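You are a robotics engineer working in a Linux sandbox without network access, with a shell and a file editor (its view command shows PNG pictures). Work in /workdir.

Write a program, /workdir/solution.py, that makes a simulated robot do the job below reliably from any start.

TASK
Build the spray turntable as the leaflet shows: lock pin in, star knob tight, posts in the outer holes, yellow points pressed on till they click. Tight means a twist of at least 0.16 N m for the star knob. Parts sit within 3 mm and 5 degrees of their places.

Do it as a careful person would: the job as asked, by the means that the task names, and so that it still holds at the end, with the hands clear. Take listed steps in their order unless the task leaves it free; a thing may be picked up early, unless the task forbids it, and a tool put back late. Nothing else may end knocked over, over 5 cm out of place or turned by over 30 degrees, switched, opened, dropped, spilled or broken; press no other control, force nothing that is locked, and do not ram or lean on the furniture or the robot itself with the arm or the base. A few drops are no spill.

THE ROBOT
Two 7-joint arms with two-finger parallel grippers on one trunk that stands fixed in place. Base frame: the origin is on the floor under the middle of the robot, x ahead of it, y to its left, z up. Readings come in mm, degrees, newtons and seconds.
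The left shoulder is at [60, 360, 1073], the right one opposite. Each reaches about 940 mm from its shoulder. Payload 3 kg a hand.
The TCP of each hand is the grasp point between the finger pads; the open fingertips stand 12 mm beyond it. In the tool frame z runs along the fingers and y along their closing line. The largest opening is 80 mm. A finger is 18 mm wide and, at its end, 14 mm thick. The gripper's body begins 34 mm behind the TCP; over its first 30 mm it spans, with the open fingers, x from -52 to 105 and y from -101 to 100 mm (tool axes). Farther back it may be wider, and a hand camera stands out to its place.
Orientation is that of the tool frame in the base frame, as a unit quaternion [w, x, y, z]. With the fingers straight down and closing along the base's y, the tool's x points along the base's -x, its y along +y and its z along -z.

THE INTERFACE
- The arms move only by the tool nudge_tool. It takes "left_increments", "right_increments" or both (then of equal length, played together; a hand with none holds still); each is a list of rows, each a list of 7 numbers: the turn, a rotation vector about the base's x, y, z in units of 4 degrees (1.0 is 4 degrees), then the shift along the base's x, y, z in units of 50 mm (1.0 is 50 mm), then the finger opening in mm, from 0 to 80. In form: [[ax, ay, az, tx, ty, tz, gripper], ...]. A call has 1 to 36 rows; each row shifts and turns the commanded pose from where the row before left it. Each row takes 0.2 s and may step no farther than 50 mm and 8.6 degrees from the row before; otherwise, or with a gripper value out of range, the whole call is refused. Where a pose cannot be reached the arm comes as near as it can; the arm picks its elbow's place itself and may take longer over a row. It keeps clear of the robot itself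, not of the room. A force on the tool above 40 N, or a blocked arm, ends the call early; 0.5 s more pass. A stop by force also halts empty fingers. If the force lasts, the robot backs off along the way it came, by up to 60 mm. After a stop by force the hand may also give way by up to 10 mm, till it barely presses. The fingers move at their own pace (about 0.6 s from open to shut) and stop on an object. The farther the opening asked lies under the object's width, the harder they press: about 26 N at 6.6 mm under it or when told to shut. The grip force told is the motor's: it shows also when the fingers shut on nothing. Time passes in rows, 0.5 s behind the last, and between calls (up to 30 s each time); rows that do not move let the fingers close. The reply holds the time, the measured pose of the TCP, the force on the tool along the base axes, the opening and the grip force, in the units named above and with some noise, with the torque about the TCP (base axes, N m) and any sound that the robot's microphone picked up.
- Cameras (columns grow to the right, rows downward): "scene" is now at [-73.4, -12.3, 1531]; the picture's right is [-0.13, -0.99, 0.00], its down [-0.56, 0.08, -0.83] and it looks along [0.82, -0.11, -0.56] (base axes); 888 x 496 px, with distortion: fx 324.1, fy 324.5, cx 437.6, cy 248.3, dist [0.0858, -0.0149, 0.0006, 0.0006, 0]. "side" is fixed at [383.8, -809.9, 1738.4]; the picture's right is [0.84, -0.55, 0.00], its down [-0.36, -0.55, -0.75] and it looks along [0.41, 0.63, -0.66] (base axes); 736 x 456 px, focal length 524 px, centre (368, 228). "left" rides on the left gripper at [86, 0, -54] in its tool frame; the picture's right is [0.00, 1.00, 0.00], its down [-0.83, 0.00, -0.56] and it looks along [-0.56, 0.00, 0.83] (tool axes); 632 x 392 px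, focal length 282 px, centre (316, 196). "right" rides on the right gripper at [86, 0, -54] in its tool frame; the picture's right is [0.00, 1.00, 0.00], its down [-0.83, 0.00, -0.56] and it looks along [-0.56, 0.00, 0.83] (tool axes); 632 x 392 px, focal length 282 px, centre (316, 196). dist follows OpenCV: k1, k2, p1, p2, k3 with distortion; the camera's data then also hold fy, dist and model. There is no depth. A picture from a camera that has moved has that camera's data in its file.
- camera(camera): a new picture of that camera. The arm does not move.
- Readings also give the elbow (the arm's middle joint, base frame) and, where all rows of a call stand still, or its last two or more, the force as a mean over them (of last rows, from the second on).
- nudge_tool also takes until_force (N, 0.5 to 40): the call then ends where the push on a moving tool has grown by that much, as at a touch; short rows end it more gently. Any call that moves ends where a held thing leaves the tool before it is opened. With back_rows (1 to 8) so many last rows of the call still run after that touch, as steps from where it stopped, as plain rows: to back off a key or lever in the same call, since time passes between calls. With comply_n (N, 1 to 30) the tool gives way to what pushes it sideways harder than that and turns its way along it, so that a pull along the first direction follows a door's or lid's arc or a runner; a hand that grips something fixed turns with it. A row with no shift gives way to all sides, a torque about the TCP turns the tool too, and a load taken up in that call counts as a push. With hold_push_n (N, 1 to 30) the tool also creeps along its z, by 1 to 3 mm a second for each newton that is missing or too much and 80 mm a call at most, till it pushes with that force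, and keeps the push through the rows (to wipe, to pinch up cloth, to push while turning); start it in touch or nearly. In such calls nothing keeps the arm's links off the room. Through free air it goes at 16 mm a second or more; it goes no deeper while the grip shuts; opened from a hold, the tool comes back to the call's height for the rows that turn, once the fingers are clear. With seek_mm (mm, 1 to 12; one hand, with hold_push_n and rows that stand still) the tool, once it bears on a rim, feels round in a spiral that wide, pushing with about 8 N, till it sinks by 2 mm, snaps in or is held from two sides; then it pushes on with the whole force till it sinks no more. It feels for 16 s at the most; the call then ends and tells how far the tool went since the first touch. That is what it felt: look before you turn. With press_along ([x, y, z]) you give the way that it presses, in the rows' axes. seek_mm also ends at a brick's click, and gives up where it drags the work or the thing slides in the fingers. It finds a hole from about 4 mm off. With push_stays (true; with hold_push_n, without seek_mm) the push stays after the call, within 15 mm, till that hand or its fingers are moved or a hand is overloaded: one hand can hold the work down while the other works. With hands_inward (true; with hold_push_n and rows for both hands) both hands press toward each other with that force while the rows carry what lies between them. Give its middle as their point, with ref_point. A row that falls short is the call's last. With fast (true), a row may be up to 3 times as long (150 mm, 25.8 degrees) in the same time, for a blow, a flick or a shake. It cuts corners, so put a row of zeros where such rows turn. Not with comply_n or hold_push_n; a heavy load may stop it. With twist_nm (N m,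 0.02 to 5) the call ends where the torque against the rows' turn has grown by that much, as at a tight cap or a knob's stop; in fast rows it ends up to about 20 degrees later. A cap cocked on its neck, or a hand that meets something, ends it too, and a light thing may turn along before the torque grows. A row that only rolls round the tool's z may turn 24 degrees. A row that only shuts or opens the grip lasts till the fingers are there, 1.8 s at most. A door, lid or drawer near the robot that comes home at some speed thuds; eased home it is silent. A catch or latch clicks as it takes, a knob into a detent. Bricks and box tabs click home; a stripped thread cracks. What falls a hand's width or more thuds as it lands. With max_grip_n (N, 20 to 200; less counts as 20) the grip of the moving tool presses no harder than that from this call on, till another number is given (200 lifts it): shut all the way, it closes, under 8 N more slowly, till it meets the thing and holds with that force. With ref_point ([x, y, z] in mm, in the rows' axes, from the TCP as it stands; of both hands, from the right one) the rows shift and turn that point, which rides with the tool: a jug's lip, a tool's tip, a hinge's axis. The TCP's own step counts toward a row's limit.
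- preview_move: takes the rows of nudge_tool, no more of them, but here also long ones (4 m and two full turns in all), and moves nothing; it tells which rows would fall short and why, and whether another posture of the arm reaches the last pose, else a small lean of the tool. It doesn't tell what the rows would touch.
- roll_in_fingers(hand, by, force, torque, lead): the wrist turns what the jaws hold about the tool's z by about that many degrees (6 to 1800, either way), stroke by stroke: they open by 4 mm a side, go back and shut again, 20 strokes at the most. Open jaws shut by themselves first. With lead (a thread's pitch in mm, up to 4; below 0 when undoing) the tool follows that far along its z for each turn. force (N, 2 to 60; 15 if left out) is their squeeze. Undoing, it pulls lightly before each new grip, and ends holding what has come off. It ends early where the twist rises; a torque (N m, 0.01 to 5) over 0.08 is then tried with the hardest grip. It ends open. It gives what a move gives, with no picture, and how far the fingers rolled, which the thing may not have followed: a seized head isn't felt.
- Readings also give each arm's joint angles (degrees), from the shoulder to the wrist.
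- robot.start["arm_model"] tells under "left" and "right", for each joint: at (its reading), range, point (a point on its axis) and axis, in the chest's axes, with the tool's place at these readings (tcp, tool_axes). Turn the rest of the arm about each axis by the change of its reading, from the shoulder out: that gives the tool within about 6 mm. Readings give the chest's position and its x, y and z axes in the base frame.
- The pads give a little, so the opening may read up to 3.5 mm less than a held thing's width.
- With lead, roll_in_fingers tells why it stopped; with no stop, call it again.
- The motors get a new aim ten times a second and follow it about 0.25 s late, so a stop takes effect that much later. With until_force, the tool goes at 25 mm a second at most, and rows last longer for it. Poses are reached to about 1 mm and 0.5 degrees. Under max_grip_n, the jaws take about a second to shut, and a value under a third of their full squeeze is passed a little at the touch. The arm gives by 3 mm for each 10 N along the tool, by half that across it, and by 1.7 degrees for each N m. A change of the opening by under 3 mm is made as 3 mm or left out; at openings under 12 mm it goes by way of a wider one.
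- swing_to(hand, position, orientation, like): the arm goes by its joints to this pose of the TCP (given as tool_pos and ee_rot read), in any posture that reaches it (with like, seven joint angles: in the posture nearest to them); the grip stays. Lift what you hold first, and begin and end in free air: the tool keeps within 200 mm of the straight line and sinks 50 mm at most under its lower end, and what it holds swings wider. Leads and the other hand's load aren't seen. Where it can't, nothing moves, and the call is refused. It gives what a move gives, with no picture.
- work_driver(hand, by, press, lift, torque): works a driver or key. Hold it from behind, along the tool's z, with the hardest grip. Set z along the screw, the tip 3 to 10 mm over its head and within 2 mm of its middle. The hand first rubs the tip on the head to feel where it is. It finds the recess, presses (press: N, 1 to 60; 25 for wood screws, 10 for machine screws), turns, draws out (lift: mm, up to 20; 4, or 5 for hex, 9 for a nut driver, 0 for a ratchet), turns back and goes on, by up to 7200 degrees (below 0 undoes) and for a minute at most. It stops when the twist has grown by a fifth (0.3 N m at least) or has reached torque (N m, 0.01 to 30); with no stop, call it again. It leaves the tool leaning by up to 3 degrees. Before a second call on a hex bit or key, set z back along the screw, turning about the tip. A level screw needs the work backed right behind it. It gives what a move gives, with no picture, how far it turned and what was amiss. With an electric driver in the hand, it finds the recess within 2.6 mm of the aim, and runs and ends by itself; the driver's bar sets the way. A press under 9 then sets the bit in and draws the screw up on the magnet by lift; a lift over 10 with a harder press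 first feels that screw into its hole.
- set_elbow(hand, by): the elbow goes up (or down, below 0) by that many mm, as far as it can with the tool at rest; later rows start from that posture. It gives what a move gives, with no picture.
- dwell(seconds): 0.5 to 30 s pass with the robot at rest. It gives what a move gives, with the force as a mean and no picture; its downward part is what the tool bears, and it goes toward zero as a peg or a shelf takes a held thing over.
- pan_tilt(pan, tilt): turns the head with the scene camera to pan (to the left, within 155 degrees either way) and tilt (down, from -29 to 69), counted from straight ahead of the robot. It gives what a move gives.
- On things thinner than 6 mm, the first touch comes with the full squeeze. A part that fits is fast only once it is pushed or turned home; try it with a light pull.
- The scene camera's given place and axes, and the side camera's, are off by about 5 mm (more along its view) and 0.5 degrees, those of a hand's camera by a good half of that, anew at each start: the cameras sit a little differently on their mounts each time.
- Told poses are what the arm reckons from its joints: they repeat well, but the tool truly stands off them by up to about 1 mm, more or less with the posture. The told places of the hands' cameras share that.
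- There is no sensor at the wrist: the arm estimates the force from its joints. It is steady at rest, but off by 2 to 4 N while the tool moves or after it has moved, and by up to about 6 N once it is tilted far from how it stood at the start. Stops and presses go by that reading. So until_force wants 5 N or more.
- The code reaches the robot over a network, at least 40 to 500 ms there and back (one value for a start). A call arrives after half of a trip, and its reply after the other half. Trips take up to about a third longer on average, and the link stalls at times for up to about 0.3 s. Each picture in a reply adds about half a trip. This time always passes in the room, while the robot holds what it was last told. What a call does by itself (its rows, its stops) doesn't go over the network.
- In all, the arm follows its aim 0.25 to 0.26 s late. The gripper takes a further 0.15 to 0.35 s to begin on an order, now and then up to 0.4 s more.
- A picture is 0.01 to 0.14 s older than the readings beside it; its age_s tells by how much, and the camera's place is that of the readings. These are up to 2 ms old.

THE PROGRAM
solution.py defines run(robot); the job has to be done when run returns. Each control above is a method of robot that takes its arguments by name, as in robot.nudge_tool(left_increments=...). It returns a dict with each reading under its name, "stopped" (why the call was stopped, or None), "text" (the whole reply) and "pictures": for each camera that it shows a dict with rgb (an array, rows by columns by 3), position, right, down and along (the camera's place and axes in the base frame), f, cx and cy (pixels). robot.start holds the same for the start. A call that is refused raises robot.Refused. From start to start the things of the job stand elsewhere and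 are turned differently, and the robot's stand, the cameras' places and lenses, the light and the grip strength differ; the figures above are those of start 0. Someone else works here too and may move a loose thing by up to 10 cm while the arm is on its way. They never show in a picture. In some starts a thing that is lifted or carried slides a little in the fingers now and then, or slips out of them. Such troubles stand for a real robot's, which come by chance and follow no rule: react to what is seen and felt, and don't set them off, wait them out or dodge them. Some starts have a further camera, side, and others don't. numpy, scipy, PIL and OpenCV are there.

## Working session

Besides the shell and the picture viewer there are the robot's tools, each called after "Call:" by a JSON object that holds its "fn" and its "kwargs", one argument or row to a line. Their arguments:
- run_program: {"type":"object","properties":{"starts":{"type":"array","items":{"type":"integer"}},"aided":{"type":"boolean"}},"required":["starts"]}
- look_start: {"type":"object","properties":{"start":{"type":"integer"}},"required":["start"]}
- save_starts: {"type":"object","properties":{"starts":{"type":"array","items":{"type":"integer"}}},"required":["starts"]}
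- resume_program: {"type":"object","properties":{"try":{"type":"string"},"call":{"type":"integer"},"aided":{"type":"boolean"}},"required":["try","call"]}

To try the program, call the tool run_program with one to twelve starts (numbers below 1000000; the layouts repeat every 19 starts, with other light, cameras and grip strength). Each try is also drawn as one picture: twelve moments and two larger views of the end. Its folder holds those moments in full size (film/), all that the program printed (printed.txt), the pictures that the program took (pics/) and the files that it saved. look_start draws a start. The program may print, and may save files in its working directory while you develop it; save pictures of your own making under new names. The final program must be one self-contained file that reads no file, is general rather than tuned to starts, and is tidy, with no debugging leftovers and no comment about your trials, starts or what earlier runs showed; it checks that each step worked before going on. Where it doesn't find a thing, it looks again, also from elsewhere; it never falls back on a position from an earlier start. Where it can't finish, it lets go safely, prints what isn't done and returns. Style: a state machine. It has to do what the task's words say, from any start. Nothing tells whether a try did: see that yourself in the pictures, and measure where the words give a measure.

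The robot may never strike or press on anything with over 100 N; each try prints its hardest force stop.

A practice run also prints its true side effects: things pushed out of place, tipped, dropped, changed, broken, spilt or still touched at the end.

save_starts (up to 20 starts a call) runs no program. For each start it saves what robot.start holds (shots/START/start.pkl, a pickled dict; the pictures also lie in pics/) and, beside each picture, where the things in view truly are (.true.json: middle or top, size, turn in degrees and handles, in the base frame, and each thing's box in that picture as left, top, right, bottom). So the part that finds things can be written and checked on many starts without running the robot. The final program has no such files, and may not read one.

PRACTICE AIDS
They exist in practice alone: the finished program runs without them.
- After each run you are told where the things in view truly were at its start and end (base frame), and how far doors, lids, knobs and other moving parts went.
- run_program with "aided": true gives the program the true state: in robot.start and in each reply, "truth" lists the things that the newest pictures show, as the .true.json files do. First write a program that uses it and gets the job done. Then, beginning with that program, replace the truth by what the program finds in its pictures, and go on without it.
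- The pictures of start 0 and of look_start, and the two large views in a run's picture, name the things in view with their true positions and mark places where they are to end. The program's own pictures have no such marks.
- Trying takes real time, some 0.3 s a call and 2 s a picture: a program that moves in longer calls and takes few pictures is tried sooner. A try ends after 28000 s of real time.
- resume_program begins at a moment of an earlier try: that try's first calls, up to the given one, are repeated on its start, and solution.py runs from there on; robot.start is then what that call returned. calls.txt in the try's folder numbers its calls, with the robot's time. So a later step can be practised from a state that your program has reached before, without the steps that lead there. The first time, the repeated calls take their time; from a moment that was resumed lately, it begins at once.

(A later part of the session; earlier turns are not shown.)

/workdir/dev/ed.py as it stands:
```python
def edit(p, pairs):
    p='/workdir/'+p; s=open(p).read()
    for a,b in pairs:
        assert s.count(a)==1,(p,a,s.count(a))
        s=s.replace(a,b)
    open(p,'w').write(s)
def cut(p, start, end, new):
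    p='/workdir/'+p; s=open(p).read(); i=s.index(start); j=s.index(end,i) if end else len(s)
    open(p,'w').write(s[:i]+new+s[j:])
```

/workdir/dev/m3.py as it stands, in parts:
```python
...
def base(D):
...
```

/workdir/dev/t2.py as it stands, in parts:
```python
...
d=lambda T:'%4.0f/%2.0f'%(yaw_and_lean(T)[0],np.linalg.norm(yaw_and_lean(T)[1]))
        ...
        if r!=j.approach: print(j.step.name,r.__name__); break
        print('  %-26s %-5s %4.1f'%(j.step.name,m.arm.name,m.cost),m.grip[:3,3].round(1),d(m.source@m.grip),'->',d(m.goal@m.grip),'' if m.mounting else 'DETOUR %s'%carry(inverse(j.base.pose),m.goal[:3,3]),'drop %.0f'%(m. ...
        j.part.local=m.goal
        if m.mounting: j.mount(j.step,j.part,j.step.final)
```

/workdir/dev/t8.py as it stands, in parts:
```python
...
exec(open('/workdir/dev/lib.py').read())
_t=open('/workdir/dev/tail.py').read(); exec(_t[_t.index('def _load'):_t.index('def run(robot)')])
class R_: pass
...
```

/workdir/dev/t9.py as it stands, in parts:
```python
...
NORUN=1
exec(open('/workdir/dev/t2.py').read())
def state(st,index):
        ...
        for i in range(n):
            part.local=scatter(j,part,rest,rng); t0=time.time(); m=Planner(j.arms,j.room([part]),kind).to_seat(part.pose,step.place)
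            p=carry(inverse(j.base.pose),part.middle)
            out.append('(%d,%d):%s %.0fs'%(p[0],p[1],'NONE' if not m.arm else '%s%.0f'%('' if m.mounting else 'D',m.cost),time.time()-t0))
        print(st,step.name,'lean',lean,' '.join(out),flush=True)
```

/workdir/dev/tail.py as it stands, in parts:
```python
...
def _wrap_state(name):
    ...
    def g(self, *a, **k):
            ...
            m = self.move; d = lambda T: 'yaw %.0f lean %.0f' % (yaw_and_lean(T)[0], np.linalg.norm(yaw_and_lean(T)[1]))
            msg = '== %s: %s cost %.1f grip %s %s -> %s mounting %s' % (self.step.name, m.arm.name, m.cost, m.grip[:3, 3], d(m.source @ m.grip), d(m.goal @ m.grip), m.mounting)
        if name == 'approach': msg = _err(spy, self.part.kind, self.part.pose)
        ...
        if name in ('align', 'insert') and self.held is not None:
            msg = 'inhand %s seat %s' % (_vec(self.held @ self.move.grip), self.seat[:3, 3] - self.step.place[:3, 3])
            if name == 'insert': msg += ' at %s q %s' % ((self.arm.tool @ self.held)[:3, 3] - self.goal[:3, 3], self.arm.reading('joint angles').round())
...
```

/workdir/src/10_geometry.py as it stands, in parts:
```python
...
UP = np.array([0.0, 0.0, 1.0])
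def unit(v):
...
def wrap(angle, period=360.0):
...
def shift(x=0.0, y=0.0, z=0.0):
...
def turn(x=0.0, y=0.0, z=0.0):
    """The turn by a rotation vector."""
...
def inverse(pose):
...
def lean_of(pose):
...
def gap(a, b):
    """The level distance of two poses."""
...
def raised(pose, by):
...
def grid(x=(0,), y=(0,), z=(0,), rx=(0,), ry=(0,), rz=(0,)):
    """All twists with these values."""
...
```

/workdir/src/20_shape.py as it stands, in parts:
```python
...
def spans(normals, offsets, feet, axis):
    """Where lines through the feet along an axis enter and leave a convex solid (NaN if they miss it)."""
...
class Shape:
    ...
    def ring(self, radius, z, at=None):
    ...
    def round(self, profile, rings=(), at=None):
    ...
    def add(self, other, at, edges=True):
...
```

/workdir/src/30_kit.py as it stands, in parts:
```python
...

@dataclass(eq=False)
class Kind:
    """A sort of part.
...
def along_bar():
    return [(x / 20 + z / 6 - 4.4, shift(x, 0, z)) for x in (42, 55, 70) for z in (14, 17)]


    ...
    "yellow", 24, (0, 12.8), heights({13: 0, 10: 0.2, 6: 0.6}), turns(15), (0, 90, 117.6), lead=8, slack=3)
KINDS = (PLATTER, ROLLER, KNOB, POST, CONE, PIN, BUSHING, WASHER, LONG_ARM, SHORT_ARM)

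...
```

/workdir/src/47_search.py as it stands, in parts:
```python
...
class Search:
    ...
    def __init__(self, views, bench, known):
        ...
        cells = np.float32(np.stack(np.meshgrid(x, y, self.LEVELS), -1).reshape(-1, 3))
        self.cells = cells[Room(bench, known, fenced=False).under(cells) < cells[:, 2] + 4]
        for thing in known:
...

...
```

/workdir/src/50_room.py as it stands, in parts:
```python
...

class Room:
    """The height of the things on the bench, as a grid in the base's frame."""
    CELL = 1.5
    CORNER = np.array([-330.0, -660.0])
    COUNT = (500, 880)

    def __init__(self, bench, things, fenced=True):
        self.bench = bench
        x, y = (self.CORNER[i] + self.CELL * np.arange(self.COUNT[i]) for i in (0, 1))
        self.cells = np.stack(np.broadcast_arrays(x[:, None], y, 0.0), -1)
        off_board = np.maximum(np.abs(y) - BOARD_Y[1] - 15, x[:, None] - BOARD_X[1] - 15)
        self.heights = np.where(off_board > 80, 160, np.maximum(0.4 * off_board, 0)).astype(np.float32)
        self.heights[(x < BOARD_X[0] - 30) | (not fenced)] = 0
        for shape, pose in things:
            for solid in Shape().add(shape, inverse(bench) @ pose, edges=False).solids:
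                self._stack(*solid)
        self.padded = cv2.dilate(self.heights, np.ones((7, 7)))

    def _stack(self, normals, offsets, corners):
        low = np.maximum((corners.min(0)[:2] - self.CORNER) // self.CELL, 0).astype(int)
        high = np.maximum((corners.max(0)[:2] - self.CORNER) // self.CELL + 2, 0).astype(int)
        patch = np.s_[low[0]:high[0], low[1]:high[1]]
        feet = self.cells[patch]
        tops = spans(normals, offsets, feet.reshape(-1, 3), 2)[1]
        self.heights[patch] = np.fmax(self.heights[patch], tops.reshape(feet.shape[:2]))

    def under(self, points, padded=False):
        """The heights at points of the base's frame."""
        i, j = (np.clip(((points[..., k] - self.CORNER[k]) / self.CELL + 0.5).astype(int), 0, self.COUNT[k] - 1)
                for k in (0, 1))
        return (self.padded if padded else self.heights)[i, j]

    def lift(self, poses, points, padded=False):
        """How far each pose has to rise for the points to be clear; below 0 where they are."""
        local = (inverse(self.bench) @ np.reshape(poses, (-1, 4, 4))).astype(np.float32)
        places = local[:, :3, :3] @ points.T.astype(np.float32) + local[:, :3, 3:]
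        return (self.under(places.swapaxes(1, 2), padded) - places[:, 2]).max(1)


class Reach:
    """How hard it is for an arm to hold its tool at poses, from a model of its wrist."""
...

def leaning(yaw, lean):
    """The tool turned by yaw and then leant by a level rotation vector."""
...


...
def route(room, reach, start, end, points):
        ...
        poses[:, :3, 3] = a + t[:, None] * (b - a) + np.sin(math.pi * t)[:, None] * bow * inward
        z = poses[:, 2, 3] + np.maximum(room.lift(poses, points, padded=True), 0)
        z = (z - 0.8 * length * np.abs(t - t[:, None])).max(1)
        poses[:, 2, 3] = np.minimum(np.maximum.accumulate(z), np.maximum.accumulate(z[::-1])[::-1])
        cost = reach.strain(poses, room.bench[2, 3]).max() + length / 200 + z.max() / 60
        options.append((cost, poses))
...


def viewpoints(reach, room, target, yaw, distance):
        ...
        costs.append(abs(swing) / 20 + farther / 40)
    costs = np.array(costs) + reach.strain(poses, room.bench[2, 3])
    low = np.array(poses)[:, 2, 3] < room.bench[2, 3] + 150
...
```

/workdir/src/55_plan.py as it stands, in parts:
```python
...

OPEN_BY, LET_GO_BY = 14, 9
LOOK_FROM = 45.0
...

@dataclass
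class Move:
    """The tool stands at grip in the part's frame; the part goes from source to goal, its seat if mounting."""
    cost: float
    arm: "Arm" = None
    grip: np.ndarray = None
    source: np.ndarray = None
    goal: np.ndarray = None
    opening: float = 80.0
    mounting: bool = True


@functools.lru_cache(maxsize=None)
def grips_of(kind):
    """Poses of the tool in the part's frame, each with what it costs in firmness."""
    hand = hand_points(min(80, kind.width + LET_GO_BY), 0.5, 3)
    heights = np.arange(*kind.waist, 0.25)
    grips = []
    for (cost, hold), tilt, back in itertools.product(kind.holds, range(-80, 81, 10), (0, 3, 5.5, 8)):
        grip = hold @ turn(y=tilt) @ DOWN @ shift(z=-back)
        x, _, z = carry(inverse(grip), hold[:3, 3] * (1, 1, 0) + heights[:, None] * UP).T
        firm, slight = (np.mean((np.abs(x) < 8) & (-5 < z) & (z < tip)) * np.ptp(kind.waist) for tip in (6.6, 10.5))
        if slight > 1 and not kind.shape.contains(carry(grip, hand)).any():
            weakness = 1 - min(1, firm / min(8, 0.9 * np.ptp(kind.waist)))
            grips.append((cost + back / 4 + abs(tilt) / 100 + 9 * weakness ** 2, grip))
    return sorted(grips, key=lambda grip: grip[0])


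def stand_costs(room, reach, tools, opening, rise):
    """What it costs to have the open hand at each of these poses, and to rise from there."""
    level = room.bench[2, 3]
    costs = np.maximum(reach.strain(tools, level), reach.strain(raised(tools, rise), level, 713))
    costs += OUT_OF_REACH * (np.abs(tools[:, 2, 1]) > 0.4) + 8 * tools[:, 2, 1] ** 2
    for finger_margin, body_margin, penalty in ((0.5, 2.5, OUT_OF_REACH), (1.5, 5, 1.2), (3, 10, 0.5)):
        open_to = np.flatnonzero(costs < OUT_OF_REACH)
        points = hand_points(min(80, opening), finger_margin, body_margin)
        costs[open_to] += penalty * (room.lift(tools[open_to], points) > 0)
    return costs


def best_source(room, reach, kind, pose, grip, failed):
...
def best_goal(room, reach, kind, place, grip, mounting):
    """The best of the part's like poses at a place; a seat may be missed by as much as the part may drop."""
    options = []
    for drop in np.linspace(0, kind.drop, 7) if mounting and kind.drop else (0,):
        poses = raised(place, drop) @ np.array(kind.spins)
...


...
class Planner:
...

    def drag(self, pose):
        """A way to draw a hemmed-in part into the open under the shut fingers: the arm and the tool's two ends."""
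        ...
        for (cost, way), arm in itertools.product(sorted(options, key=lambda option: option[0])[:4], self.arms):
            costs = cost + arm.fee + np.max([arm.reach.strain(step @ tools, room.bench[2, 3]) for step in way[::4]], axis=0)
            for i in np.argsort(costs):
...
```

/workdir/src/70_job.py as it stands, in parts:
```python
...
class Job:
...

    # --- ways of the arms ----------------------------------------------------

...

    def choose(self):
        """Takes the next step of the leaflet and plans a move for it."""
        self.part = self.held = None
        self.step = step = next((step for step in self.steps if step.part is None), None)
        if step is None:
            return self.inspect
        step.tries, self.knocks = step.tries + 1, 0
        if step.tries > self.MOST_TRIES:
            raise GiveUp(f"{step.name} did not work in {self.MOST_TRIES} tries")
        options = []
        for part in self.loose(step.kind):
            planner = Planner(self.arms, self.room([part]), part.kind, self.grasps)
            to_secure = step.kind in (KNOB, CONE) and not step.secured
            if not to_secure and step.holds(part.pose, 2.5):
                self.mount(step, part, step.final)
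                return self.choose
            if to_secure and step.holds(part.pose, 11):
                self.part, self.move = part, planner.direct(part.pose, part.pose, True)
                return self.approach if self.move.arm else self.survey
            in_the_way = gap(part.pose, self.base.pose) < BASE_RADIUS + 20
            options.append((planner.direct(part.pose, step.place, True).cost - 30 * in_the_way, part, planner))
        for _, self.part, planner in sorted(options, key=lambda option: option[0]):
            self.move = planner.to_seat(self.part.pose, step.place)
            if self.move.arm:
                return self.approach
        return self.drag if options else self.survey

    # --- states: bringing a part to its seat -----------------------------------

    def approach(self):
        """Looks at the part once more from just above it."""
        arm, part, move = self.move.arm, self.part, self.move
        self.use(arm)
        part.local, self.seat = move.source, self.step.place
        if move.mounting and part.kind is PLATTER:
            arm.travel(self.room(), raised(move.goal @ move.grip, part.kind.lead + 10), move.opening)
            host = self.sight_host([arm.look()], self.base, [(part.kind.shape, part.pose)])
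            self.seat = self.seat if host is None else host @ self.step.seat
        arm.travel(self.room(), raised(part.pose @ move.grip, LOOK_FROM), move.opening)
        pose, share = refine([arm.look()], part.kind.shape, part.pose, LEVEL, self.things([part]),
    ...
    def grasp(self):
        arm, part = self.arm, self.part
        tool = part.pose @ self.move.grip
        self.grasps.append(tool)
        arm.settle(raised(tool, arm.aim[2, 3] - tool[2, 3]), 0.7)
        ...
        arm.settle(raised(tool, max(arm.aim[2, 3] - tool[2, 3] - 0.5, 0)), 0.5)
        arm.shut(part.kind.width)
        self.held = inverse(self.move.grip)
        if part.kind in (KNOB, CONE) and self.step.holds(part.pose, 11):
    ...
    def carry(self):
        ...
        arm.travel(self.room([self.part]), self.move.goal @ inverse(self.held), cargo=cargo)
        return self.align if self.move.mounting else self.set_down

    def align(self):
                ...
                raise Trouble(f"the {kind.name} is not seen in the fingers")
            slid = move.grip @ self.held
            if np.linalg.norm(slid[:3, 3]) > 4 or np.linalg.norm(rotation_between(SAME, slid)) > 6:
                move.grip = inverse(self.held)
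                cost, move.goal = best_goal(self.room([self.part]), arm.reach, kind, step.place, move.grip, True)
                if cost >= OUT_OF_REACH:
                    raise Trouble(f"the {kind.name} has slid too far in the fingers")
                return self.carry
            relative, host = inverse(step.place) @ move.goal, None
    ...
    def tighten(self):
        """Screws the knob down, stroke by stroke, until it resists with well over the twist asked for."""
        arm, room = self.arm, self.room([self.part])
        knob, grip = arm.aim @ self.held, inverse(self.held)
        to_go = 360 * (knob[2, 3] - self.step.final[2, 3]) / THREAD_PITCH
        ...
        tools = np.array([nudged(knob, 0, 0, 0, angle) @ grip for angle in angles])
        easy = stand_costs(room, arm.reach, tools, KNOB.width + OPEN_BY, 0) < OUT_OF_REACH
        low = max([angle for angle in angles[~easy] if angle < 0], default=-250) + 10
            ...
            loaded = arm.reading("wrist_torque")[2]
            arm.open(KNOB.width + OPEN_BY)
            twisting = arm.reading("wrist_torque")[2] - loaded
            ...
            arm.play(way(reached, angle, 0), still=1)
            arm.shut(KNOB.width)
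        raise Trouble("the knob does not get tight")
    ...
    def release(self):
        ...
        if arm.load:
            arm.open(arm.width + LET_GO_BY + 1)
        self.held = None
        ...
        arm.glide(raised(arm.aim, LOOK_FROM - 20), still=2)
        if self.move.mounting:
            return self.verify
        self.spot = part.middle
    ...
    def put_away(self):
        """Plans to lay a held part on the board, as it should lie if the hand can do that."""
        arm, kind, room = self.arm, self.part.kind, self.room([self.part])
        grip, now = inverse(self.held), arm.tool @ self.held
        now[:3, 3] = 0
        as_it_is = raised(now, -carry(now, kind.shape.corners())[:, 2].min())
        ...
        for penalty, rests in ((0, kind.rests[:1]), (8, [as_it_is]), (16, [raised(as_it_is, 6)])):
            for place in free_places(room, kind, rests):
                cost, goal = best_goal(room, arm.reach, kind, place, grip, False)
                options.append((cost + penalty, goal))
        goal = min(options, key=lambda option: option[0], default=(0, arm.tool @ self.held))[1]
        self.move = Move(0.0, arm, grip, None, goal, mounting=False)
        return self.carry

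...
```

```bash
cd /workdir && cp -r src src_v2 && python3 - <<'EOF'
exec(open('dev/ed.py').read())
cut('src/30_kit.py','@dataclass(eq=False)\nclass Kind','KINDS = (PLATTER','''@dataclass
class Hold:
    """A tool may point down the frame's z, tilted about its y, and close along that y on a line of the part."""
    cost: float
    frame: np.ndarray
    width: float
    line: tuple
    tilts: range = range(-140, 141, 10)


def by_the_sides(width, waist, costs, yaw=0):
    """Holds at several heights, each with its cost, on the waist that reaches from one z to another."""
    return [Hold(cost, shift(z=z) @ turn(z=yaw), width, (waist[0] * UP, waist[1] * UP)) for z, cost in costs.items()]


def by_the_ends(low, high, radius, tilts=range(1)):
    middle = (low + high) / 2
    return [Hold(3, shift(z=middle) @ turn(x=90), high - low, ((0, -radius, middle), (0, radius, middle)), tilts)]


def along_bar(width):
    return [Hold(x / 20 + z / 6 - 4.4, shift(x, 0, z), width, ((x, 0, 0), (x, 0, 18)), range(-40, 41, 10))
            for x in (0, 42, 55, 70) for z in (14, 17)]


@dataclass(eq=False)
class Kind:
    """A sort of part.

    spins turn the part into itself; doubts hardly change its outline. It can lie at its leans.
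    lead is the way from its first touch to its seat; the hand may stop by slack short of that
    seat, or let it go by drop above it; one that catches does so within that slack. It is handed
    out on a stand, raised.
    """
    name: str
    shape: Shape
    colour: str
    width: float
    holds: list
    spins: list
    leans: tuple
    lead: float
    slack: float = 2.5
    drop: float = 0.0
    catches: bool = False
    stand: Shape = None
    raised: float = 0.0
    doubts: list = field(default_factory=grid)

    def __post_init__(self):
        poses = [turn(x=lean) for lean in self.leans]
        self.rests = [raised(pose, -carry(pose, self.shape.corners())[:, 2].min()) for pose in poses]
        self.middle = (self.shape.corners().min(0) + self.shape.corners().max(0)) / 2
        self.size = np.linalg.norm(self.shape.corners() - self.middle, axis=1).max()
        self.is_round = len(self.spins) > 12


def alike(kind, a, b, distance, degrees):
    """Whether two poses of a part differ by no more than this, apart from turns into itself."""
    cosine = max(np.trace(a[:3, :3].T @ b[:3, :3] @ spin[:3, :3]) - 1 for spin in kind.spins) / 2
    near = np.linalg.norm(carry(a, kind.middle) - carry(b, kind.middle)) <= distance
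    return near and cosine >= math.cos(math.radians(degrees))


BASE = Kind("base", base_shape(), "blue", 0, [], [SAME], (0,), lead=0)
ROLLER = Kind(
    "roller", Shape().round([(13.2, -6), (14, -5.2), (14, 5.2), (13.2, 6)], rings=(1, 2))
    .round([(2.2, -15), (2.85, -14.4), (2.85, 14.4), (2.2, 15)], rings=(0, 3)),
    "white", 28, [Hold(0, turn(y=90), 28, (-5.2 * UP, 5.2 * UP), range(-80, 81, 10))] + by_the_ends(-15, 15, 2),
    both_ways(turns(10), 0), (90, 39.3), lead=23, slack=3, drop=9)
BUSHING = Kind(
    "bushing", Shape().round([(10.3, 0), (10.8, 0.5), (10.8, 39.5), (10.3, 40)], rings=(1, 2))
    .ring(6.1, 40).ring(6.1, 0),
    "bronze", 22, by_the_sides(22, (0.5, 39.5), {40: 0, 35: 0.3, 28: 1, 20: 1.5}) + by_the_ends(0, 40, 10),
    both_ways(turns(15), 20), (0, 90), lead=81, drop=25)
PLATTER = Kind(
    "platter", platter_shape(), "steel", 52,
    [hold for yaw in (0, 90) for hold in by_the_sides(52, (8, 35.7), {22: 0, 25: 0.3}, yaw)],
    turns(180), (0,), lead=51, catches=True, doubts=grid(rz=range(0, 180, 6)))
PIN = Kind(
    "lock pin", Shape().round([(2.2, 0), (3.7, 4), (3.7, 30)], rings=(0,))
    .round([(8.9, 30), (8.9, 44.2), (7.2, 46)], rings=(0, 2)),
    "red", 18, by_the_sides(18, (30, 44.2), {43: 0, 38: 0.3, 33: 1}),
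    turns(15), (100, 90, 180), lead=30, stand=block(14, 31), raised=1)
LONG_ARM = Kind(
    "long arm", bar_shape(300, 24, (95, 132), 10.5, (0, 9)), "beech", 24, along_bar(24),
    turns(180), (0, 90, 180), lead=33, drop=12, doubts=grid(x=range(-140, 141, 7)))
SHORT_ARM = Kind(
    "short arm", bar_shape(220, 20, (60, 94), 12.5, (9, 18)), "walnut", 20, along_bar(20),
    turns(180), (0, 90, 180), lead=33, drop=12, doubts=grid(x=range(-49, 50, 7)))
WASHER = Kind(
    "washer", Shape().round([(14.4, 0), (14.8, 0.4), (14.8, 3.6), (14.4, 4)], rings=(1, 2)).ring(4.2, 4).ring(4.2, 0),
    "steel", 30, by_the_sides(30, (0.4, 3.6), {7: 0, 9.7: 1.5}),
    both_ways(turns(15), 2), (0,), lead=15, drop=9, stand=block(8, 7), raised=7)
KNOB = Kind(
    "star knob", knob_shape(), "black", 36,
    by_the_sides(36, (14, 26.8), {23: 0, 20: 0.3}) + by_the_sides(40, (14, 26.8), {20: 6}, 90)
    + by_the_ends(0, 26.8, 9, range(0, 60, 15)),
    turns(60), (0, 62, 90, 180), lead=4, slack=2, doubts=grid(rz=range(0, 60, 15)))
POST = Kind(
    "post", Shape().round([(2.7, 0), (3.9, 2), (3.9, 14)])
    .round([(9.85, 14.2), (9.85, 34.4), (8.5, 35.8)], rings=(0, 1))
    .round([(3.9, 35.8), (3.9, 41.5), (2.8, 44)], rings=(2,)),
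    "black", 20, by_the_sides(20, (14.2, 34.4), {29: 0, 32: 0.5, 25: 0.3, 21: 0.6}) + by_the_ends(0, 44, 2.5),
    turns(15), (90,), lead=14, slack=1.8, stand=block(14, 15), raised=1)
CONE = Kind(
    "point", Shape().round([(12, 0), (12, 12.8), (0.9, 34)], rings=(0,)),
    "yellow", 24, by_the_sides(24, (0, 12.8), {13: 0, 10: 0.2, 6: 0.6}) + by_the_ends(0, 34, 1),
    turns(15), (0, 90, 117.6), lead=8, slack=3)
''')
edit('src/30_kit.py',[("for x in (0, 42, 55, 70) for z in (14, 17)]","for x in (42, 55, 70) for z in (14, 17)]")])

cut('src/50_room.py','class Room:','def leaning(','''class Room:
    """The height of the things on the bench, as a grid in the base's frame."""
    CELL = 1.5
    CORNER = np.array([-330.0, -660.0])
    COUNT = (500, 880)
    TO_GRID = np.diag([1 / CELL, 1 / CELL, 1, 1]) @ shift(*-CORNER)

    def __init__(self, bench, things, fenced=True):
        self.bench = bench
        x, y = (self.CORNER[i] + self.CELL * np.arange(self.COUNT[i]) for i in (0, 1))
        self.cells = np.stack(np.broadcast_arrays(x[:, None], y, 0.0), -1)
        off_board = np.maximum(np.abs(y) - BOARD_Y[1] - 15, x[:, None] - BOARD_X[1] - 15)
        self.heights = np.where(off_board > 80, 160, np.maximum(0.4 * off_board, 0)).astype(np.float32)
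        self.heights[(x < BOARD_X[0] - 30) | (not fenced)] = 0
        for shape, pose in things:
            for solid in Shape().add(shape, inverse(bench) @ pose, edges=False).solids:
                self._stack(*solid)
        self.grown = {0: self.heights}

    def _stack(self, normals, offsets, corners):
        low = np.maximum((corners.min(0)[:2] - self.CORNER) // self.CELL, 0).astype(int)
        high = np.maximum((corners.max(0)[:2] - self.CORNER) // self.CELL + 2, 0).astype(int)
        patch = np.s_[low[0]:high[0], low[1]:high[1]]
        feet = self.cells[patch]
        tops = spans(normals, offsets, feet.reshape(-1, 3), 2)[1]
        self.heights[patch] = np.fmax(self.heights[patch], tops.reshape(feet.shape[:2]))

    def grown_by(self, margin):
        if margin not in self.grown:
            self.grown[margin] = cv2.dilate(self.heights, np.ones((2 * round(margin / self.CELL) + 1,) * 2))
        return self.grown[margin]

    def over(self, points, margin=0):
        """How far points of the robot's frame lie over the highest thing within the margin."""
        x, y, z = carry(self.TO_GRID @ inverse(self.bench), points).T
        i, j = (np.clip(np.round(v).astype(int), 0, count - 1) for v, count in zip((x, y), self.COUNT))
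        return z - self.grown_by(margin)[i, j]

    def lift(self, poses, points, margin=0):
        """How far each pose has to rise for the points to be clear; below 0 where they are."""
        local = np.float32(self.TO_GRID @ inverse(self.bench) @ np.reshape(poses, (-1, 4, 4)))
        points, lifts = np.float32(np.c_[points, np.ones(len(points))].T), [np.zeros(0)]
        for first in range(0, len(local), 100):
            x, y, z = (local[first:first + 100, axis] @ points for axis in range(3))
            under = cv2.remap(self.grown_by(margin), y, x, cv2.INTER_NEAREST, borderMode=cv2.BORDER_REPLICATE)
            lifts.append((under - z).max(1))
        return np.concatenate(lifts)


class Reach:
    """How hard it is for an arm to hold its tool at poses, from a model of its wrist."""
    TOOL_LENGTH, WRIST_OFFSET = 207.0, 88.0
    MOST_LEAN = 75

    def __init__(self, model, chest):
        self.shoulder = chest + model["point"][0]
        self.roll_range = model["range"][6]
        self.roll_sense = math.copysign(1, np.dot(model["axis"][6], model["tool_axes"][2]))

    def wrist(self, poses, room):
        """The last joint's angle, the place of the wrist, and how far that has to rise to be clear."""
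        x, z = poses[:, :3, 0], poses[:, :3, 2]
        flange = poses[:, :3, 3] - self.TOOL_LENGTH * z
        back = self.shoulder - flange
        back = unit(back - z * (back * z).sum(1, keepdims=True))
        angle = self.roll_sense * np.degrees(np.arctan2((np.cross(back, x) * z).sum(1), (back * x).sum(1)))
        middle, place = np.mean(self.roll_range), flange + self.WRIST_OFFSET * back
        depth = 85 + 60 * np.abs(np.cross(back, z)[:, 2])
        return wrap(angle - middle) + middle, place, depth - room.over(place, 60)

    def strain(self, poses, room, farthest=708):
        poses = np.reshape(poses, (-1, 4, 4))
        roll, wrist, lift = self.wrist(poses, room)
        stretch = np.linalg.norm(wrist - self.shoulder, axis=1)
        spare = np.minimum(roll - self.roll_range[0], self.roll_range[1] - roll)
        lean = np.degrees(np.arccos(np.clip(-poses[:, 2, 2], -1, 1)))
        beyond = np.max([stretch - farthest, 235 - stretch, 14 - spare, lean - self.MOST_LEAN, lift - 0.1], axis=0)
        cost = (np.maximum(stretch - 660, 0) / 30) ** 2 + (np.maximum(310 - stretch, 0) / 40) ** 2
        cost += (np.maximum(50 - spare, 0) / 30) ** 2 + (roll / 200) ** 2 + (lean / 20) ** 2 + lean / 40
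        return cost + (beyond > 0) * (OUT_OF_REACH + beyond)


''')
edit('src/50_room.py',[("np.maximum(room.lift(poses, points, padded=True), 0)","np.maximum(room.lift(poses, points, 4.5), reach.wrist(poses, room)[2]).clip(0)"),
("reach.strain(poses, room.bench[2, 3]).max()","reach.strain(poses, room).max()"),
("np.array(costs) + reach.strain(poses, room.bench[2, 3])","np.array(costs) + reach.strain(poses, room)")])
edit('src/47_search.py',[("Room(bench, known, fenced=False).under(cells) < cells[:, 2] + 4]","Room(bench, known, fenced=False).over(carry(bench, cells)) > -4]")])

cut('src/55_plan.py','OPEN_BY, LET_GO_BY','    def drag(','''OPEN_BY, LET_GO_BY = 14, 8
LOOK_FROM = 45.0
STROKE = 60


@dataclass(eq=False)
class Grip:
    """The tool's pose in the part's frame, the width between the fingers, and what it lacks in firmness."""
    pose: np.ndarray
    width: float
    cost: float = 0.0


@dataclass
class Move:
    """The part goes from source to goal: the seat of a step or, with no step, a spot on the board."""
    cost: float
    arm: "Arm" = None
    grip: Grip = None
    source: np.ndarray = None
    goal: np.ndarray = None
    step: Step = None


@dataclass
class Station:
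    """For each arm and grip, what it costs to have the part at a place, and which of its like poses it then has."""
    costs: np.ndarray
    poses: np.ndarray
    step: Step = None


@functools.lru_cache(maxsize=None)
def grips_of(kind):
    grips = []
    for hold in kind.holds:
        hand = hand_points(hold.width + LET_GO_BY, 0.5, 3)
        line, length = np.linspace(*hold.line, 60), math.dist(*hold.line)
        for tilt, back in itertools.product(hold.tilts, (0, 3, 5.5, 8)):
            pose = hold.frame @ turn(y=tilt) @ DOWN @ shift(z=-back)
            x, _, z = carry(inverse(pose), line).T
            firm, slight = (np.mean((np.abs(x) < 8) & (-5 < z) & (z < tip)) * length for tip in (6.6, 10.5))
            if slight > 1 and not kind.shape.contains(carry(pose, hand)).any():
                weakness = 1 - min(1, firm / min(8, 0.9 * length))
                grips.append(Grip(pose, hold.width, hold.cost + back / 4 + abs(tilt) / 100 + 9 * weakness ** 2))
    return grips


def crowding(room, tools, width, spare):
    """What it costs to have the hand at these poses, opened by spare more than a width; infinite if it has no room."""
    costs = 8 * tools[:, 2, 1] ** 2
    checks = [(finger_points(width, 0.5), np.inf), (hand_points(width + LET_GO_BY, 0.5, 2.5), np.inf),
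              (hand_points(width + spare, 1.5, 5), 1.5), (hand_points(width + spare, 3, 10), 0.5)]
    for points, penalty in checks:
        fitting = np.flatnonzero(np.isfinite(costs))
        costs[fitting[room.lift(tools[fitting], points) > 0]] += penalty
    return costs


def free_places(room, kind, rests):
    """Poses in which a part could lie on bare spots of the board, to either side of the base."""
    reach = np.abs(kind.shape.corners() - kind.middle)[:, 1:].max() + 25
    skin = kind.shape.skin(6, 6)
    for side in (1, -1):
        spots = [shift(x, y * side) for x in range(-100, 121, 20) for y in range(160, 401, 20)]
        spots = room.bench @ np.array(sorted(spots, key=lambda spot: gap(spot, shift(-20, 230 * side))))
        bare = spots[room.over(spots[:, :3, 3], reach) > -1]
        bare = list(bare[:1]) + [spot for spot in bare if gap(spot, bare[0]) > 90][:1]
        for spot, rest in itertools.product(bare, rests):
            for yaw in (0,) if abs(rest[2, 2]) > 0.99 and kind.is_round else range(0, 360, 45):
                place = spot @ turn(z=yaw) @ shift(*-carry(rest, kind.middle)[:2]) @ rest
                if room.lift(raised(place, 10), skin, 4.5)[0] < 0.5:
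                    yield place


class Planner:
    """Plans for one part, which is left out of the room. Poses of the tool near those that were tried cost more."""
    DETOUR, OUT_OF_TURN = 5.0, 3.0

    def __init__(self, arms, room, kind, grips=None, tried=()):
        self.arms, self.room, self.kind, self.tried = arms, room, kind, tried
        self.grips = grips or grips_of(kind)
        self.frames = np.array([grip.pose for grip in self.grips])
        self.widths = np.array([grip.width for grip in self.grips])
        self.own = np.array([[arm.fee + grip.cost for grip in self.grips] for arm in arms])

    def station(self, place, budget, spare=OPEN_BY, rise=LOOK_FROM, drops=(0,), strokes=(0,)):
        """The hand has to be able to rise from the place, to let go by one of the drops above it, and to turn."""
        spins, budget = np.array(self.kind.spins), np.minimum(budget, OUT_OF_REACH) + 0 * self.own
        poses, drops = np.concatenate([raised(place, drop) @ spins for drop in drops]), np.repeat(drops, len(spins))
        _, slope, down = np.einsum("pi,gij->jgp", poses[:, 2, :3], self.frames[:, :3, :3])
        g, p = np.nonzero((down < -0.2) & (np.abs(slope) < 0.4) & (budget.max(0) > 0)[:, None])
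        worst = np.zeros((len(self.arms), len(g)))
        for stroke in strokes:
            tools = poses[p] @ turn(z=stroke) @ self.frames[g]
            risen = tools + (rise - drops[p])[:, None, None] * (shift(z=1) - SAME)
            costs = np.array([np.maximum(arm.reach.strain(tools, self.room), arm.reach.strain(risen, self.room, 713))
                              for arm in self.arms]) + 2 * drops[p] / max(self.kind.drop, 1)
            for tool in self.tried:
                misses = np.abs(tools - tool)
                costs += 3 * ((misses[:, :3, :3].max((1, 2)) < 0.4) & (misses[:, :3, 3].max(1) < 4))
            for width in set(self.widths):
                some = (np.maximum(costs, worst) < budget[:, g]).any(0) & (self.widths[g] == width)
                costs[:, some] += crowding(self.room, tools[some], width, spare)
            worst = np.maximum(worst, costs)
        table = np.full((*self.own.shape, len(poses)), np.inf)
        table[:, g, p] = np.where(worst < budget[:, g], worst, np.inf)
        return Station(table.min(2), poses[table.argmin(2)])

    def seat(self, step, budget, place=None, extra=0.0):
        kind = self.kind
        station = self.station(step.place if place is None else place, budget - extra, LET_GO_BY, kind.lead + 15,
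                               np.linspace(0, kind.drop, 7 if kind.drop else 1),
                               (0, -STROKE / 2, -STROKE) if kind is KNOB else (0,))
        return Station(station.costs + extra, station.poses, step)

    def cheapest(self, source, ends):
        costs = np.array([self.own + source.costs + end.costs for end in ends])
        end, *best = np.unravel_index(costs.argmin(), costs.shape)
        if np.isinf(costs.min()):
            return Move(np.inf)
        return Move(costs.min(), self.arms[best[0]], self.grips[best[1]], source.poses[tuple(best)],
                    ends[end].poses[tuple(best)], ends[end].step)

    def to_seat(self, pose, steps, limit):
        """The first move of the cheapest way to one of the seats, by up to three stops on the board."""
        def seats(budget):
            return [self.seat(step, budget, extra=self.OUT_OF_TURN * i) for i, step in enumerate(steps)]

        source = self.station(pose, limit - self.own)
        direct = self.cheapest(source, seats(limit - self.own - source.costs))
        left = min(limit, direct.cost) - self.DETOUR - (self.own + source.costs).min()
        if left < 2:
            return direct
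        rests = [rest for lean, rest in zip(self.kind.leans, self.kind.rests)
                 if lean == self.kind.leans[0] or 60 < lean < min(lean_of(pose) + 5, 100)]
        stops = [self.station(place, left - self.own) for place in free_places(self.room, self.kind, rests)]
        last = ends = seats(left - self.own)
        for _ in range(3):
            onward = self.own + np.min([end.costs for end in ends], axis=0)
            ends = last + [Station(stop.costs + self.DETOUR + (stop.costs + onward).min(), stop.poses) for stop in stops]
        best = min(direct, self.cheapest(source, ends), key=lambda move: move.cost)
        return best if best.cost < limit else Move(np.inf)

''')
edit('src/55_plan.py',[("arm.reach.strain(step @ tools, room.bench[2, 3])","arm.reach.strain(step @ tools, room)")])

cut('src/70_job.py','    def choose(self):','    # --- states: bringing','''    def choose(self):
        """Takes the next step of the leaflet and plans a move for it; of like parts, one that fell goes first."""
        self.part = self.held = None
        self.step = first = next((step for step in self.steps if step.part is None), None)
        if first is None:
            return self.inspect
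        first.tries, self.knocks = first.tries + 1, 0
        if first.tries > self.MOST_TRIES:
            raise GiveUp(f"{first.name} did not work in {self.MOST_TRIES} tries")
        steps = [step for step in self.steps if step.kind is first.kind and step.part is None]
        parts = self.loose(first.kind)
        planners = {part: Planner(self.arms, self.room([part]), part.kind, tried=self.grasps) for part in parts}
        for step, part in itertools.product(steps, parts):
            to_secure = step.kind in (KNOB, CONE) and not step.secured
            if not to_secure and step.holds(part.pose, 2.5):
                self.mount(step, part, step.final)
                return self.choose
            if to_secure and step.holds(part.pose, 11):
                seat = planners[part].seat(step, np.inf, part.pose)
                self.step, self.part, self.move = step, part, planners[part].cheapest(seat, [seat])
                return self.approach if self.move.arm else self.survey
        fallen = [part for part in parts if self.has_fallen(part)]
        for some, limit in itertools.product((fallen, [part for part in parts if part not in fallen]), (7, 14, 200)):
            for part in some:
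                move = planners[part].to_seat(part.pose, steps, limit)
                if move.arm:
                    self.step, self.part, self.move, limit = move.step or first, part, move, move.cost
            if self.part:
                return self.approach
        self.part = parts[first.tries % len(parts)] if parts else None
        return self.drag if parts else self.survey

    def has_fallen(self, part):
        upright = abs(part.pose[2, 2]) < 0.2 if part.kind is ROLLER else part.pose[2, 2] > 0.98
        return not upright or gap(part.pose, self.base.pose) < BASE_RADIUS + 60

''')
edit('src/70_job.py',[
("""        if move.mounting and part.kind is PLATTER:
            arm.travel(self.room(), raised(move.goal @ move.grip, part.kind.lead + 10), move.opening)
""","""        tool, opening = part.pose @ move.grip.pose, move.grip.width + OPEN_BY
        if self.room([part]).lift(tool, hand_points(opening, 1, 2.5))[0] > 0:
            opening = move.grip.width + LET_GO_BY
        if move.step and part.kind is PLATTER:
            arm.travel(self.room(), raised(move.goal @ move.grip.pose, part.kind.lead + 10), opening)
"""),
("raised(part.pose @ move.grip, LOOK_FROM), move.opening)","raised(tool, LOOK_FROM), opening)"),
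("tool = part.pose @ self.move.grip\n","tool = part.pose @ self.move.grip.pose\n"),
("arm.shut(part.kind.width)\n        self.held = inverse(self.move.grip)","arm.shut(self.move.grip.width)\n        self.held = inverse(self.move.grip.pose)"),
("return self.align if self.move.mounting else self.set_down","return self.align if self.move.step else self.set_down"),
("slid = move.grip @ self.held","slid = move.grip.pose @ self.held"),
("""                move.grip = inverse(self.held)
                cost, move.goal = best_goal(self.room([self.part]), arm.reach, kind, step.place, move.grip, True)
                if cost >= OUT_OF_REACH:
                    raise Trouble(f"the {kind.name} has slid too far in the fingers")
""","""                seat = self.planner_in_hand().seat(step, np.inf)
                if np.isinf(seat.costs[0, 0]):
                    raise Trouble(f"the {kind.name} has slid too far in the fingers")
                move.goal = seat.poses[0, 0]
"""),
("""    # --- ways of the arms ---""","""    def planner_in_hand(self):
        \"\"\"A planner for the held part, with the grip as it is now.\"\"\"
        self.move.grip = Grip(inverse(self.held), self.move.grip.width)
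        return Planner([self.arm], self.room([self.part]), self.part.kind, [self.move.grip])

    # --- ways of the arms ---"""),
("easy = stand_costs(room, arm.reach, tools, KNOB.width + OPEN_BY, 0) < OUT_OF_REACH","easy = arm.reach.strain(tools, room) + crowding(room, tools, width + OPEN_BY - LET_GO_BY, LET_GO_BY) < OUT_OF_REACH"),
("arm, room = self.arm, self.room([self.part])\n        knob","arm, room, width = self.arm, self.room([self.part]), self.move.grip.width\n        knob"),
("arm.open(KNOB.width + OPEN_BY)","arm.open(width + OPEN_BY)"),("arm.shut(KNOB.width)","arm.shut(width)"),
("arm.open(arm.width + LET_GO_BY + 1)","arm.open(self.move.grip.width + LET_GO_BY)"),
("if self.move.mounting:\n            return self.verify","if self.move.step:\n            return self.verify"),
("""        arm, kind, room = self.arm, self.part.kind, self.room([self.part])
        grip, now = inverse(self.held), arm.tool @ self.held
""","""        arm, kind, planner = self.arm, self.part.kind, self.planner_in_hand()
        now = arm.tool @ self.held
"""),
("""            for place in free_places(room, kind, rests):
                cost, goal = best_goal(room, arm.reach, kind, place, grip, False)
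                options.append((cost + penalty, goal))
        goal = min(options, key=lambda option: option[0], default=(0, arm.tool @ self.held))[1]
        self.move = Move(0.0, arm, grip, None, goal, mounting=False)
""","""            for place in free_places(planner.room, kind, rests):
                station = planner.station(place, np.inf, LET_GO_BY)
                options.append((station.costs[0, 0] + penalty, station.poses[0, 0]))
        self.move.step, self.move.goal = None, min(options, key=lambda option: option[0])[1]
"""),
("        options = []\n        for penalty, rests","        options = [(OUT_OF_REACH + 20, arm.tool @ self.held)]\n        for penalty, rests"),
])
edit('dev/t2.py',[("m.grip[:3,3].round(1),d(m.source@m.grip),'->',d(m.goal@m.grip),'' if m.mounting","m.grip.pose[:3,3].round(1),d(m.source@m.grip.pose),'->',d(m.goal@m.grip.pose),'' if m.step"),("if m.mounting else '',","if m.step else '',"),("if m.mounting: j","if m.step: j")])
edit('dev/tail.py',[("m.grip[:3, 3], d(m.source @ m.grip), d(m.goal @ m.grip), m.mounting)","m.grip.pose[:3, 3], d(m.source @ m.grip.pose), d(m.goal @ m.grip.pose), bool(m.step))"),("self.held @ self.move.grip)","self.held @ self.move.grip.pose)")])
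edit('dev/t9.py',[(".to_seat(part.pose,step.place)",".to_seat(part.pose,[s for s in j.steps if s.kind is kind and s.part is None],200)"),("'' if m.mounting else 'D',m.cost)","'' if m.step else 'D',m.cost)+'[%.0f>%.0f]'%(180-lean_of(m.source@m.grip.pose),180-lean_of(m.goal@m.grip.pose))")])
EOF
(python3 dev/t2.py 11 > /tmp/o1 2>&1 &  python3 dev/t9.py 1 11,14,16,6,4,9,10,0 4 > /tmp/o2 2>&1; wait); cat /tmp/o1 /tmp/o2
```

```text
start 11
  roller 2 in its fork       left   6.0 [3.  0.  0.5]    0/10 ->  -90/10  drop 0 1.6s
  roller 4 in its fork       left   7.9 [3.  0.  0.5]    0/10 ->   -0/10  drop 0 0.6s
  roller 3 in its fork       right  8.7 [2.8 0.  1. ]    0/20 ->   90/20  drop 0 0.7s
  roller 1 in its fork       left  25.5 [3. 0. 0.]    0/ 0 ->   -0/ 0 DETOUR [-80. 220.  14.]  1.7s
  roller 1 in its fork       right 19.7 [7.9 0.  1.4]   -1/14 ->   -1/14  drop 4 0.8s
  bushing on the spindle     left   5.4 [ 0.  0. 40.]    0/20 ->  -30/20  drop 17 0.7s
  platter on the bushing     left   7.5 [-2.7  0.  32.5]    0/20 ->    0/20  drop 0 0.8s
  lock pin in                left   4.9 [-0.5  0.  46. ]   45/10 ->  -30/10  drop 0 0.6s
  long arm in the hub        right  6.3 [42.  0. 17.]    0/20 ->   90/20  drop 0 0.5s
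  short arm in the hub       right  3.1 [42.  0. 17.]    0/ 0 ->  180/ 0  drop 0 0.6s
  washer on the spindle      left   8.3 [0. 0. 7.]    0/10 ->  -30/10  drop 9 0.8s
  star knob tight            left   4.1 [ 0.  0. 23.]  -30/20 ->    0/20  drop 0 0.7s
  post 1 in its outer hole   right  0.0 [ 0.  0. 29.]    0/ 0 ->   30/ 0  drop 0 1.5s
  post 3 in its outer hole   right  3.3 [ 0.  0. 29.]    0/ 0 ->   15/ 0  drop 0 0.6s
  post 2 in its outer hole   right  6.6 [ 0.  0. 32.]    0/20 ->   30/20  drop 0 1.1s
  post 4 in its outer hole   right  9.6 [-1.5  0.  34.6]   30/30 ->   30/30  drop 0 4.0s
  point 1 clicked on         right  2.4 [ 0.  0. 13.]   15/ 0 ->   30/ 0  drop 0 1.4s
  point 3 clicked on         right  5.8 [ 0.  0. 13.]   15/ 0 ->   15/ 0  drop 0 1.4s
  point 2 clicked on         right 11.3 [-1.   0.  15.8]    0/20 ->   30/20  drop 0 3.5s
  point 4 clicked on         right 12.9 [-1.5  0.  15.6]   75/30 ->   30/30  drop 0 1.8s
1 post 1 in its outer hole lean 90 (20,283):22[30>60] 6s (-128,188):23[20>70] 2s (0,-223):NONE 0s (-99,-156):21[40>50] 3s
1 post 4 in its outer hole lean 90 (114,169):NONE 0s (-62,-245):D26[0>0] 2s (-114,40):D31[15>0] 1s (-131,80):D31[15>0] 1s
1 point 2 clicked on lean 0 (24,-158):NONE 0s (-91,210):2[0>0] 1s (93,248):2[0>0] 0s (-58,-325):3[0>0] 1s
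1 point 2 clicked on lean 90 (73,224):20[20>70] 2s (-90,86):NONE 0s (122,-213):NONE 0s (-131,99):D26[0>0] 2s
1 point 2 clicked on lean 117.6 (72,262):D27[18>10] 3s (-51,173):D31[2>30] 1s (58,-200):NONE 0s (-121,-143):D27[8>20] 1s
1 lock pin in lean 100 (-86,104):NONE 0s (68,122):NONE 0s (-133,-161):32[30>70] 0s (-14,130):D37[10>0] 0s
1 lock pin in lean 90 (0,227):NONE 0s (-78,-191):D38[0>0] 0s (-58,-103):NONE 0s (100,175):28[20>70] 0s
1 lock pin in lean 180 (-3,-189):NONE 0s (120,-64):NONE 0s (90,-247):NONE 0s (-81,-70):D63[50>30] 0s
1 bushing on the spindle lean 0 (88,-72):3[10>10] 1s (32,127):2[0>0] 1s (-77,322):2[0>0] 1s (27,201):2[0>0] 1s
1 bushing on the spindle lean 90 (-32,152):D26[0>0] 2s (-104,-164):20[40>50] 2s (81,169):D29[10>10] 2s (-115,324):19[50>40] 1s
1 washer on the spindle lean 0 (-121,-206):13[0>0] 0s (56,-147):NONE 0s (-118,-214):13[0>0] 0s (89,289):13[0>0] 0s
1 star knob tight lean 0 (-99,-92):2[10>10] 1s (-29,-316):0[0>0] 0s (99,-121):NONE 0s (-95,-74):8[10>10] 0s
1 star knob tight lean 62 (103,-63):NONE 0s (73,179):NONE 0s (54,121):NONE 0s (-126,-298):14[22>40] 0s
1 star knob tight lean 90 (48,302):21[50>40] 1s (-120,-63):D29[0>0] 1s (39,-154):D34[15>15] 1s (109,109):NONE 0s
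1 star knob tight lean 180 (-94,319):NONE 0s (-117,-284):NONE 0s (-60,-143):NONE 0s (-78,-169):NONE 0s
1 roller 1 in its fork lean 90 (-74,183):1[0>0] 0s (-76,-96):D10[0>0] 0s (49,219):5[10>0] 0s (115,206):NONE 0s
1 roller 1 in its fork lean 39.3 (29,-164):10[21>30] 0s (-55,295):D17[13>40] 0s (38,-146):13[21>30] 0s (-73,-117):11[41>10] 0s
```

```bash
cd /workdir && python3 - <<'EOF'
exec(open('dev/ed.py').read())
edit('src/70_job.py',[("""        for some, limit in itertools.product((fallen, [part for part in parts if part not in fallen]), (7, 14, 200)):
            for part in some:
                move = planners[part].to_seat(part.pose, steps, limit)
""","""        choices = [(fallen, steps), (parts, steps[:1]), (parts, steps[1:])]
        for (some, seats), limit in itertools.product(choices, (7, 14, 200)):
            for part in some if seats else ():
                move = planners[part].to_seat(part.pose, seats, limit)
""")])
edit('dev/t9.py',[("'NONE' if not m.arm else","('DRAG' if Planner(j.arms,j.room([part]),kind).drag(part.pose)[0] else 'NONE') if not m.arm else")])
EOF
(python3 dev/t2.py 11 0 12 > /tmp/o1 2>&1 &  python3 dev/t9.py 1 11,16,6,10 6 > /tmp/o2 2>&1; wait); cat /tmp/o1| awk '/^start/||/drag|survey|DETOUR/{print;next} {c=substr($0,36,5)+0; if(c>8||/roller 1/)print}'; cat /tmp/o2
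```

```text
start 11
  roller 1 in its fork       left  15.4 [3. 0. 0.]    0/ 0 ->   45/ 0 DETOUR [-80. 200.  14.]  9.1s
  roller 1 in its fork       right  9.6 [3.  0.  0.5]   45/10 ->   -1/14  drop 9 0.7s
  roller 3 in its fork       left   9.9 [3. 0. 0.]    0/ 0 ->   45/ 0 DETOUR [-80. 200.  14.]  0.5s
  washer on the spindle      left   8.3 [0. 0. 7.]    0/10 ->  -30/10  drop 9 1.4s
  post 4 in its outer hole   right  9.6 [-1.5  0.  34.6]   30/30 ->   30/30  drop 0 0.8s
  point 2 clicked on         right 11.3 [-1.   0.  15.8]   15/20 ->   30/20  drop 0 1.1s
  point 4 clicked on         right 12.8 [-1.5  0.  15.6]  -15/30 ->   30/30  drop 0 0.2s
start 0
  roller 1 in its fork       right  6.9 [3.  0.  0.5]    0/10 ->   -1/14  drop 9 0.3s
  platter on the bushing     left   9.2 [-2.8  0.  29.8]    0/30 ->    0/30  drop 0 0.5s
  washer on the spindle      left  12.8 [0.  0.  9.7]  -15/20 ->  -30/20  drop 9 0.7s
  point 2 clicked on         right  9.3 [-1.   0.  15.8]    0/20 ->   30/20  drop 0 0.5s
  point 4 clicked on         right 11.7 [-1.5  0.  15.6]  -15/30 ->   30/30  drop 0 0.1s
start 12
  roller 1 in its fork       right  5.7 [3.  0.  0.5]    0/10 ->   -1/14  drop 9 0.5s
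  point 4 clicked on         right  9.4 [-1.   0.  15.8]    0/20 ->   30/20  drop 0 0.5s
1 post 1 in its outer hole lean 90 (20,283):22[30>60] 6s (-128,188):23[20>70] 2s (0,-223):DRAG 0s (-99,-156):21[40>50] 4s (114,169):DRAG 0s (-62,-245):D32[0>0] 8s
1 point 2 clicked on lean 0 (4,-253):7[10>10] 1s (-119,18):22[40>40] 0s (-113,93):2[0>0] 1s (24,-158):DRAG 0s (-91,210):2[0>0] 3s (93,248):2[0>0] 0s
1 point 2 clicked on lean 90 (-72,-314):17[40>50] 2s (73,224):20[20>70] 2s (-90,86):DRAG 0s (122,-213):DRAG 0s (-131,99):D26[0>0] 2s (70,263):19[20>70] 1s
1 point 2 clicked on lean 117.6 (-51,173):D31[2>30] 4s (58,-200):DRAG 0s (-121,-143):D27[8>20] 3s (-92,98):D36[13>30] 3s (64,115):DRAG 0s (81,81):NONE 0s
1 lock pin in lean 100 (-133,-161):32[30>70] 1s (-14,130):D37[10>0] 1s (0,227):DRAG 0s (-79,-191):D40[0>10] 1s (-58,-103):DRAG 0s (100,175):D38[10>0] 1s
1 lock pin in lean 90 (67,-245):D37[0>0] 1s (85,-95):DRAG 0s (29,150):30[20>70] 3s (-100,321):28[30>60] 1s (-20,110):28[30>60] 0s (20,316):28[30>60] 0s
1 lock pin in lean 180 (27,201):DRAG 0s (-35,172):DRAG 0s (-96,-183):D62[50>30] 0s (93,153):DRAG 0s (-55,186):D63[50>30] 0s (-110,305):D63[50>30] 0s
1 star knob tight lean 0 (-121,-206):0[0>0] 1s (56,-147):2[0>0] 0s (-118,-214):0[0>0] 0s (89,289):0[0>0] 0s (-99,-92):2[10>10] 0s (-29,-316):0[0>0] 0s
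1 star knob tight lean 62 (101,-132):DRAG 0s (103,-63):NONE 0s (73,179):DRAG 0s (54,121):DRAG 0s (-126,-298):14[22>40] 0s (47,301):13[32>30] 0s
1 star knob tight lean 90 (-120,-63):D29[0>0] 1s (39,-154):D34[15>15] 1s (109,109):NONE 0s (-93,305):21[50>40] 1s (-111,-296):DRAG 0s (-72,-149):22[30>60] 1s
1 star knob tight lean 180 (-78,-169):DRAG 0s (-74,183):DRAG 0s (81,279):DRAG 0s (-76,-96):DRAG 0s (49,219):DRAG 0s (29,-164):DRAG 0s
```

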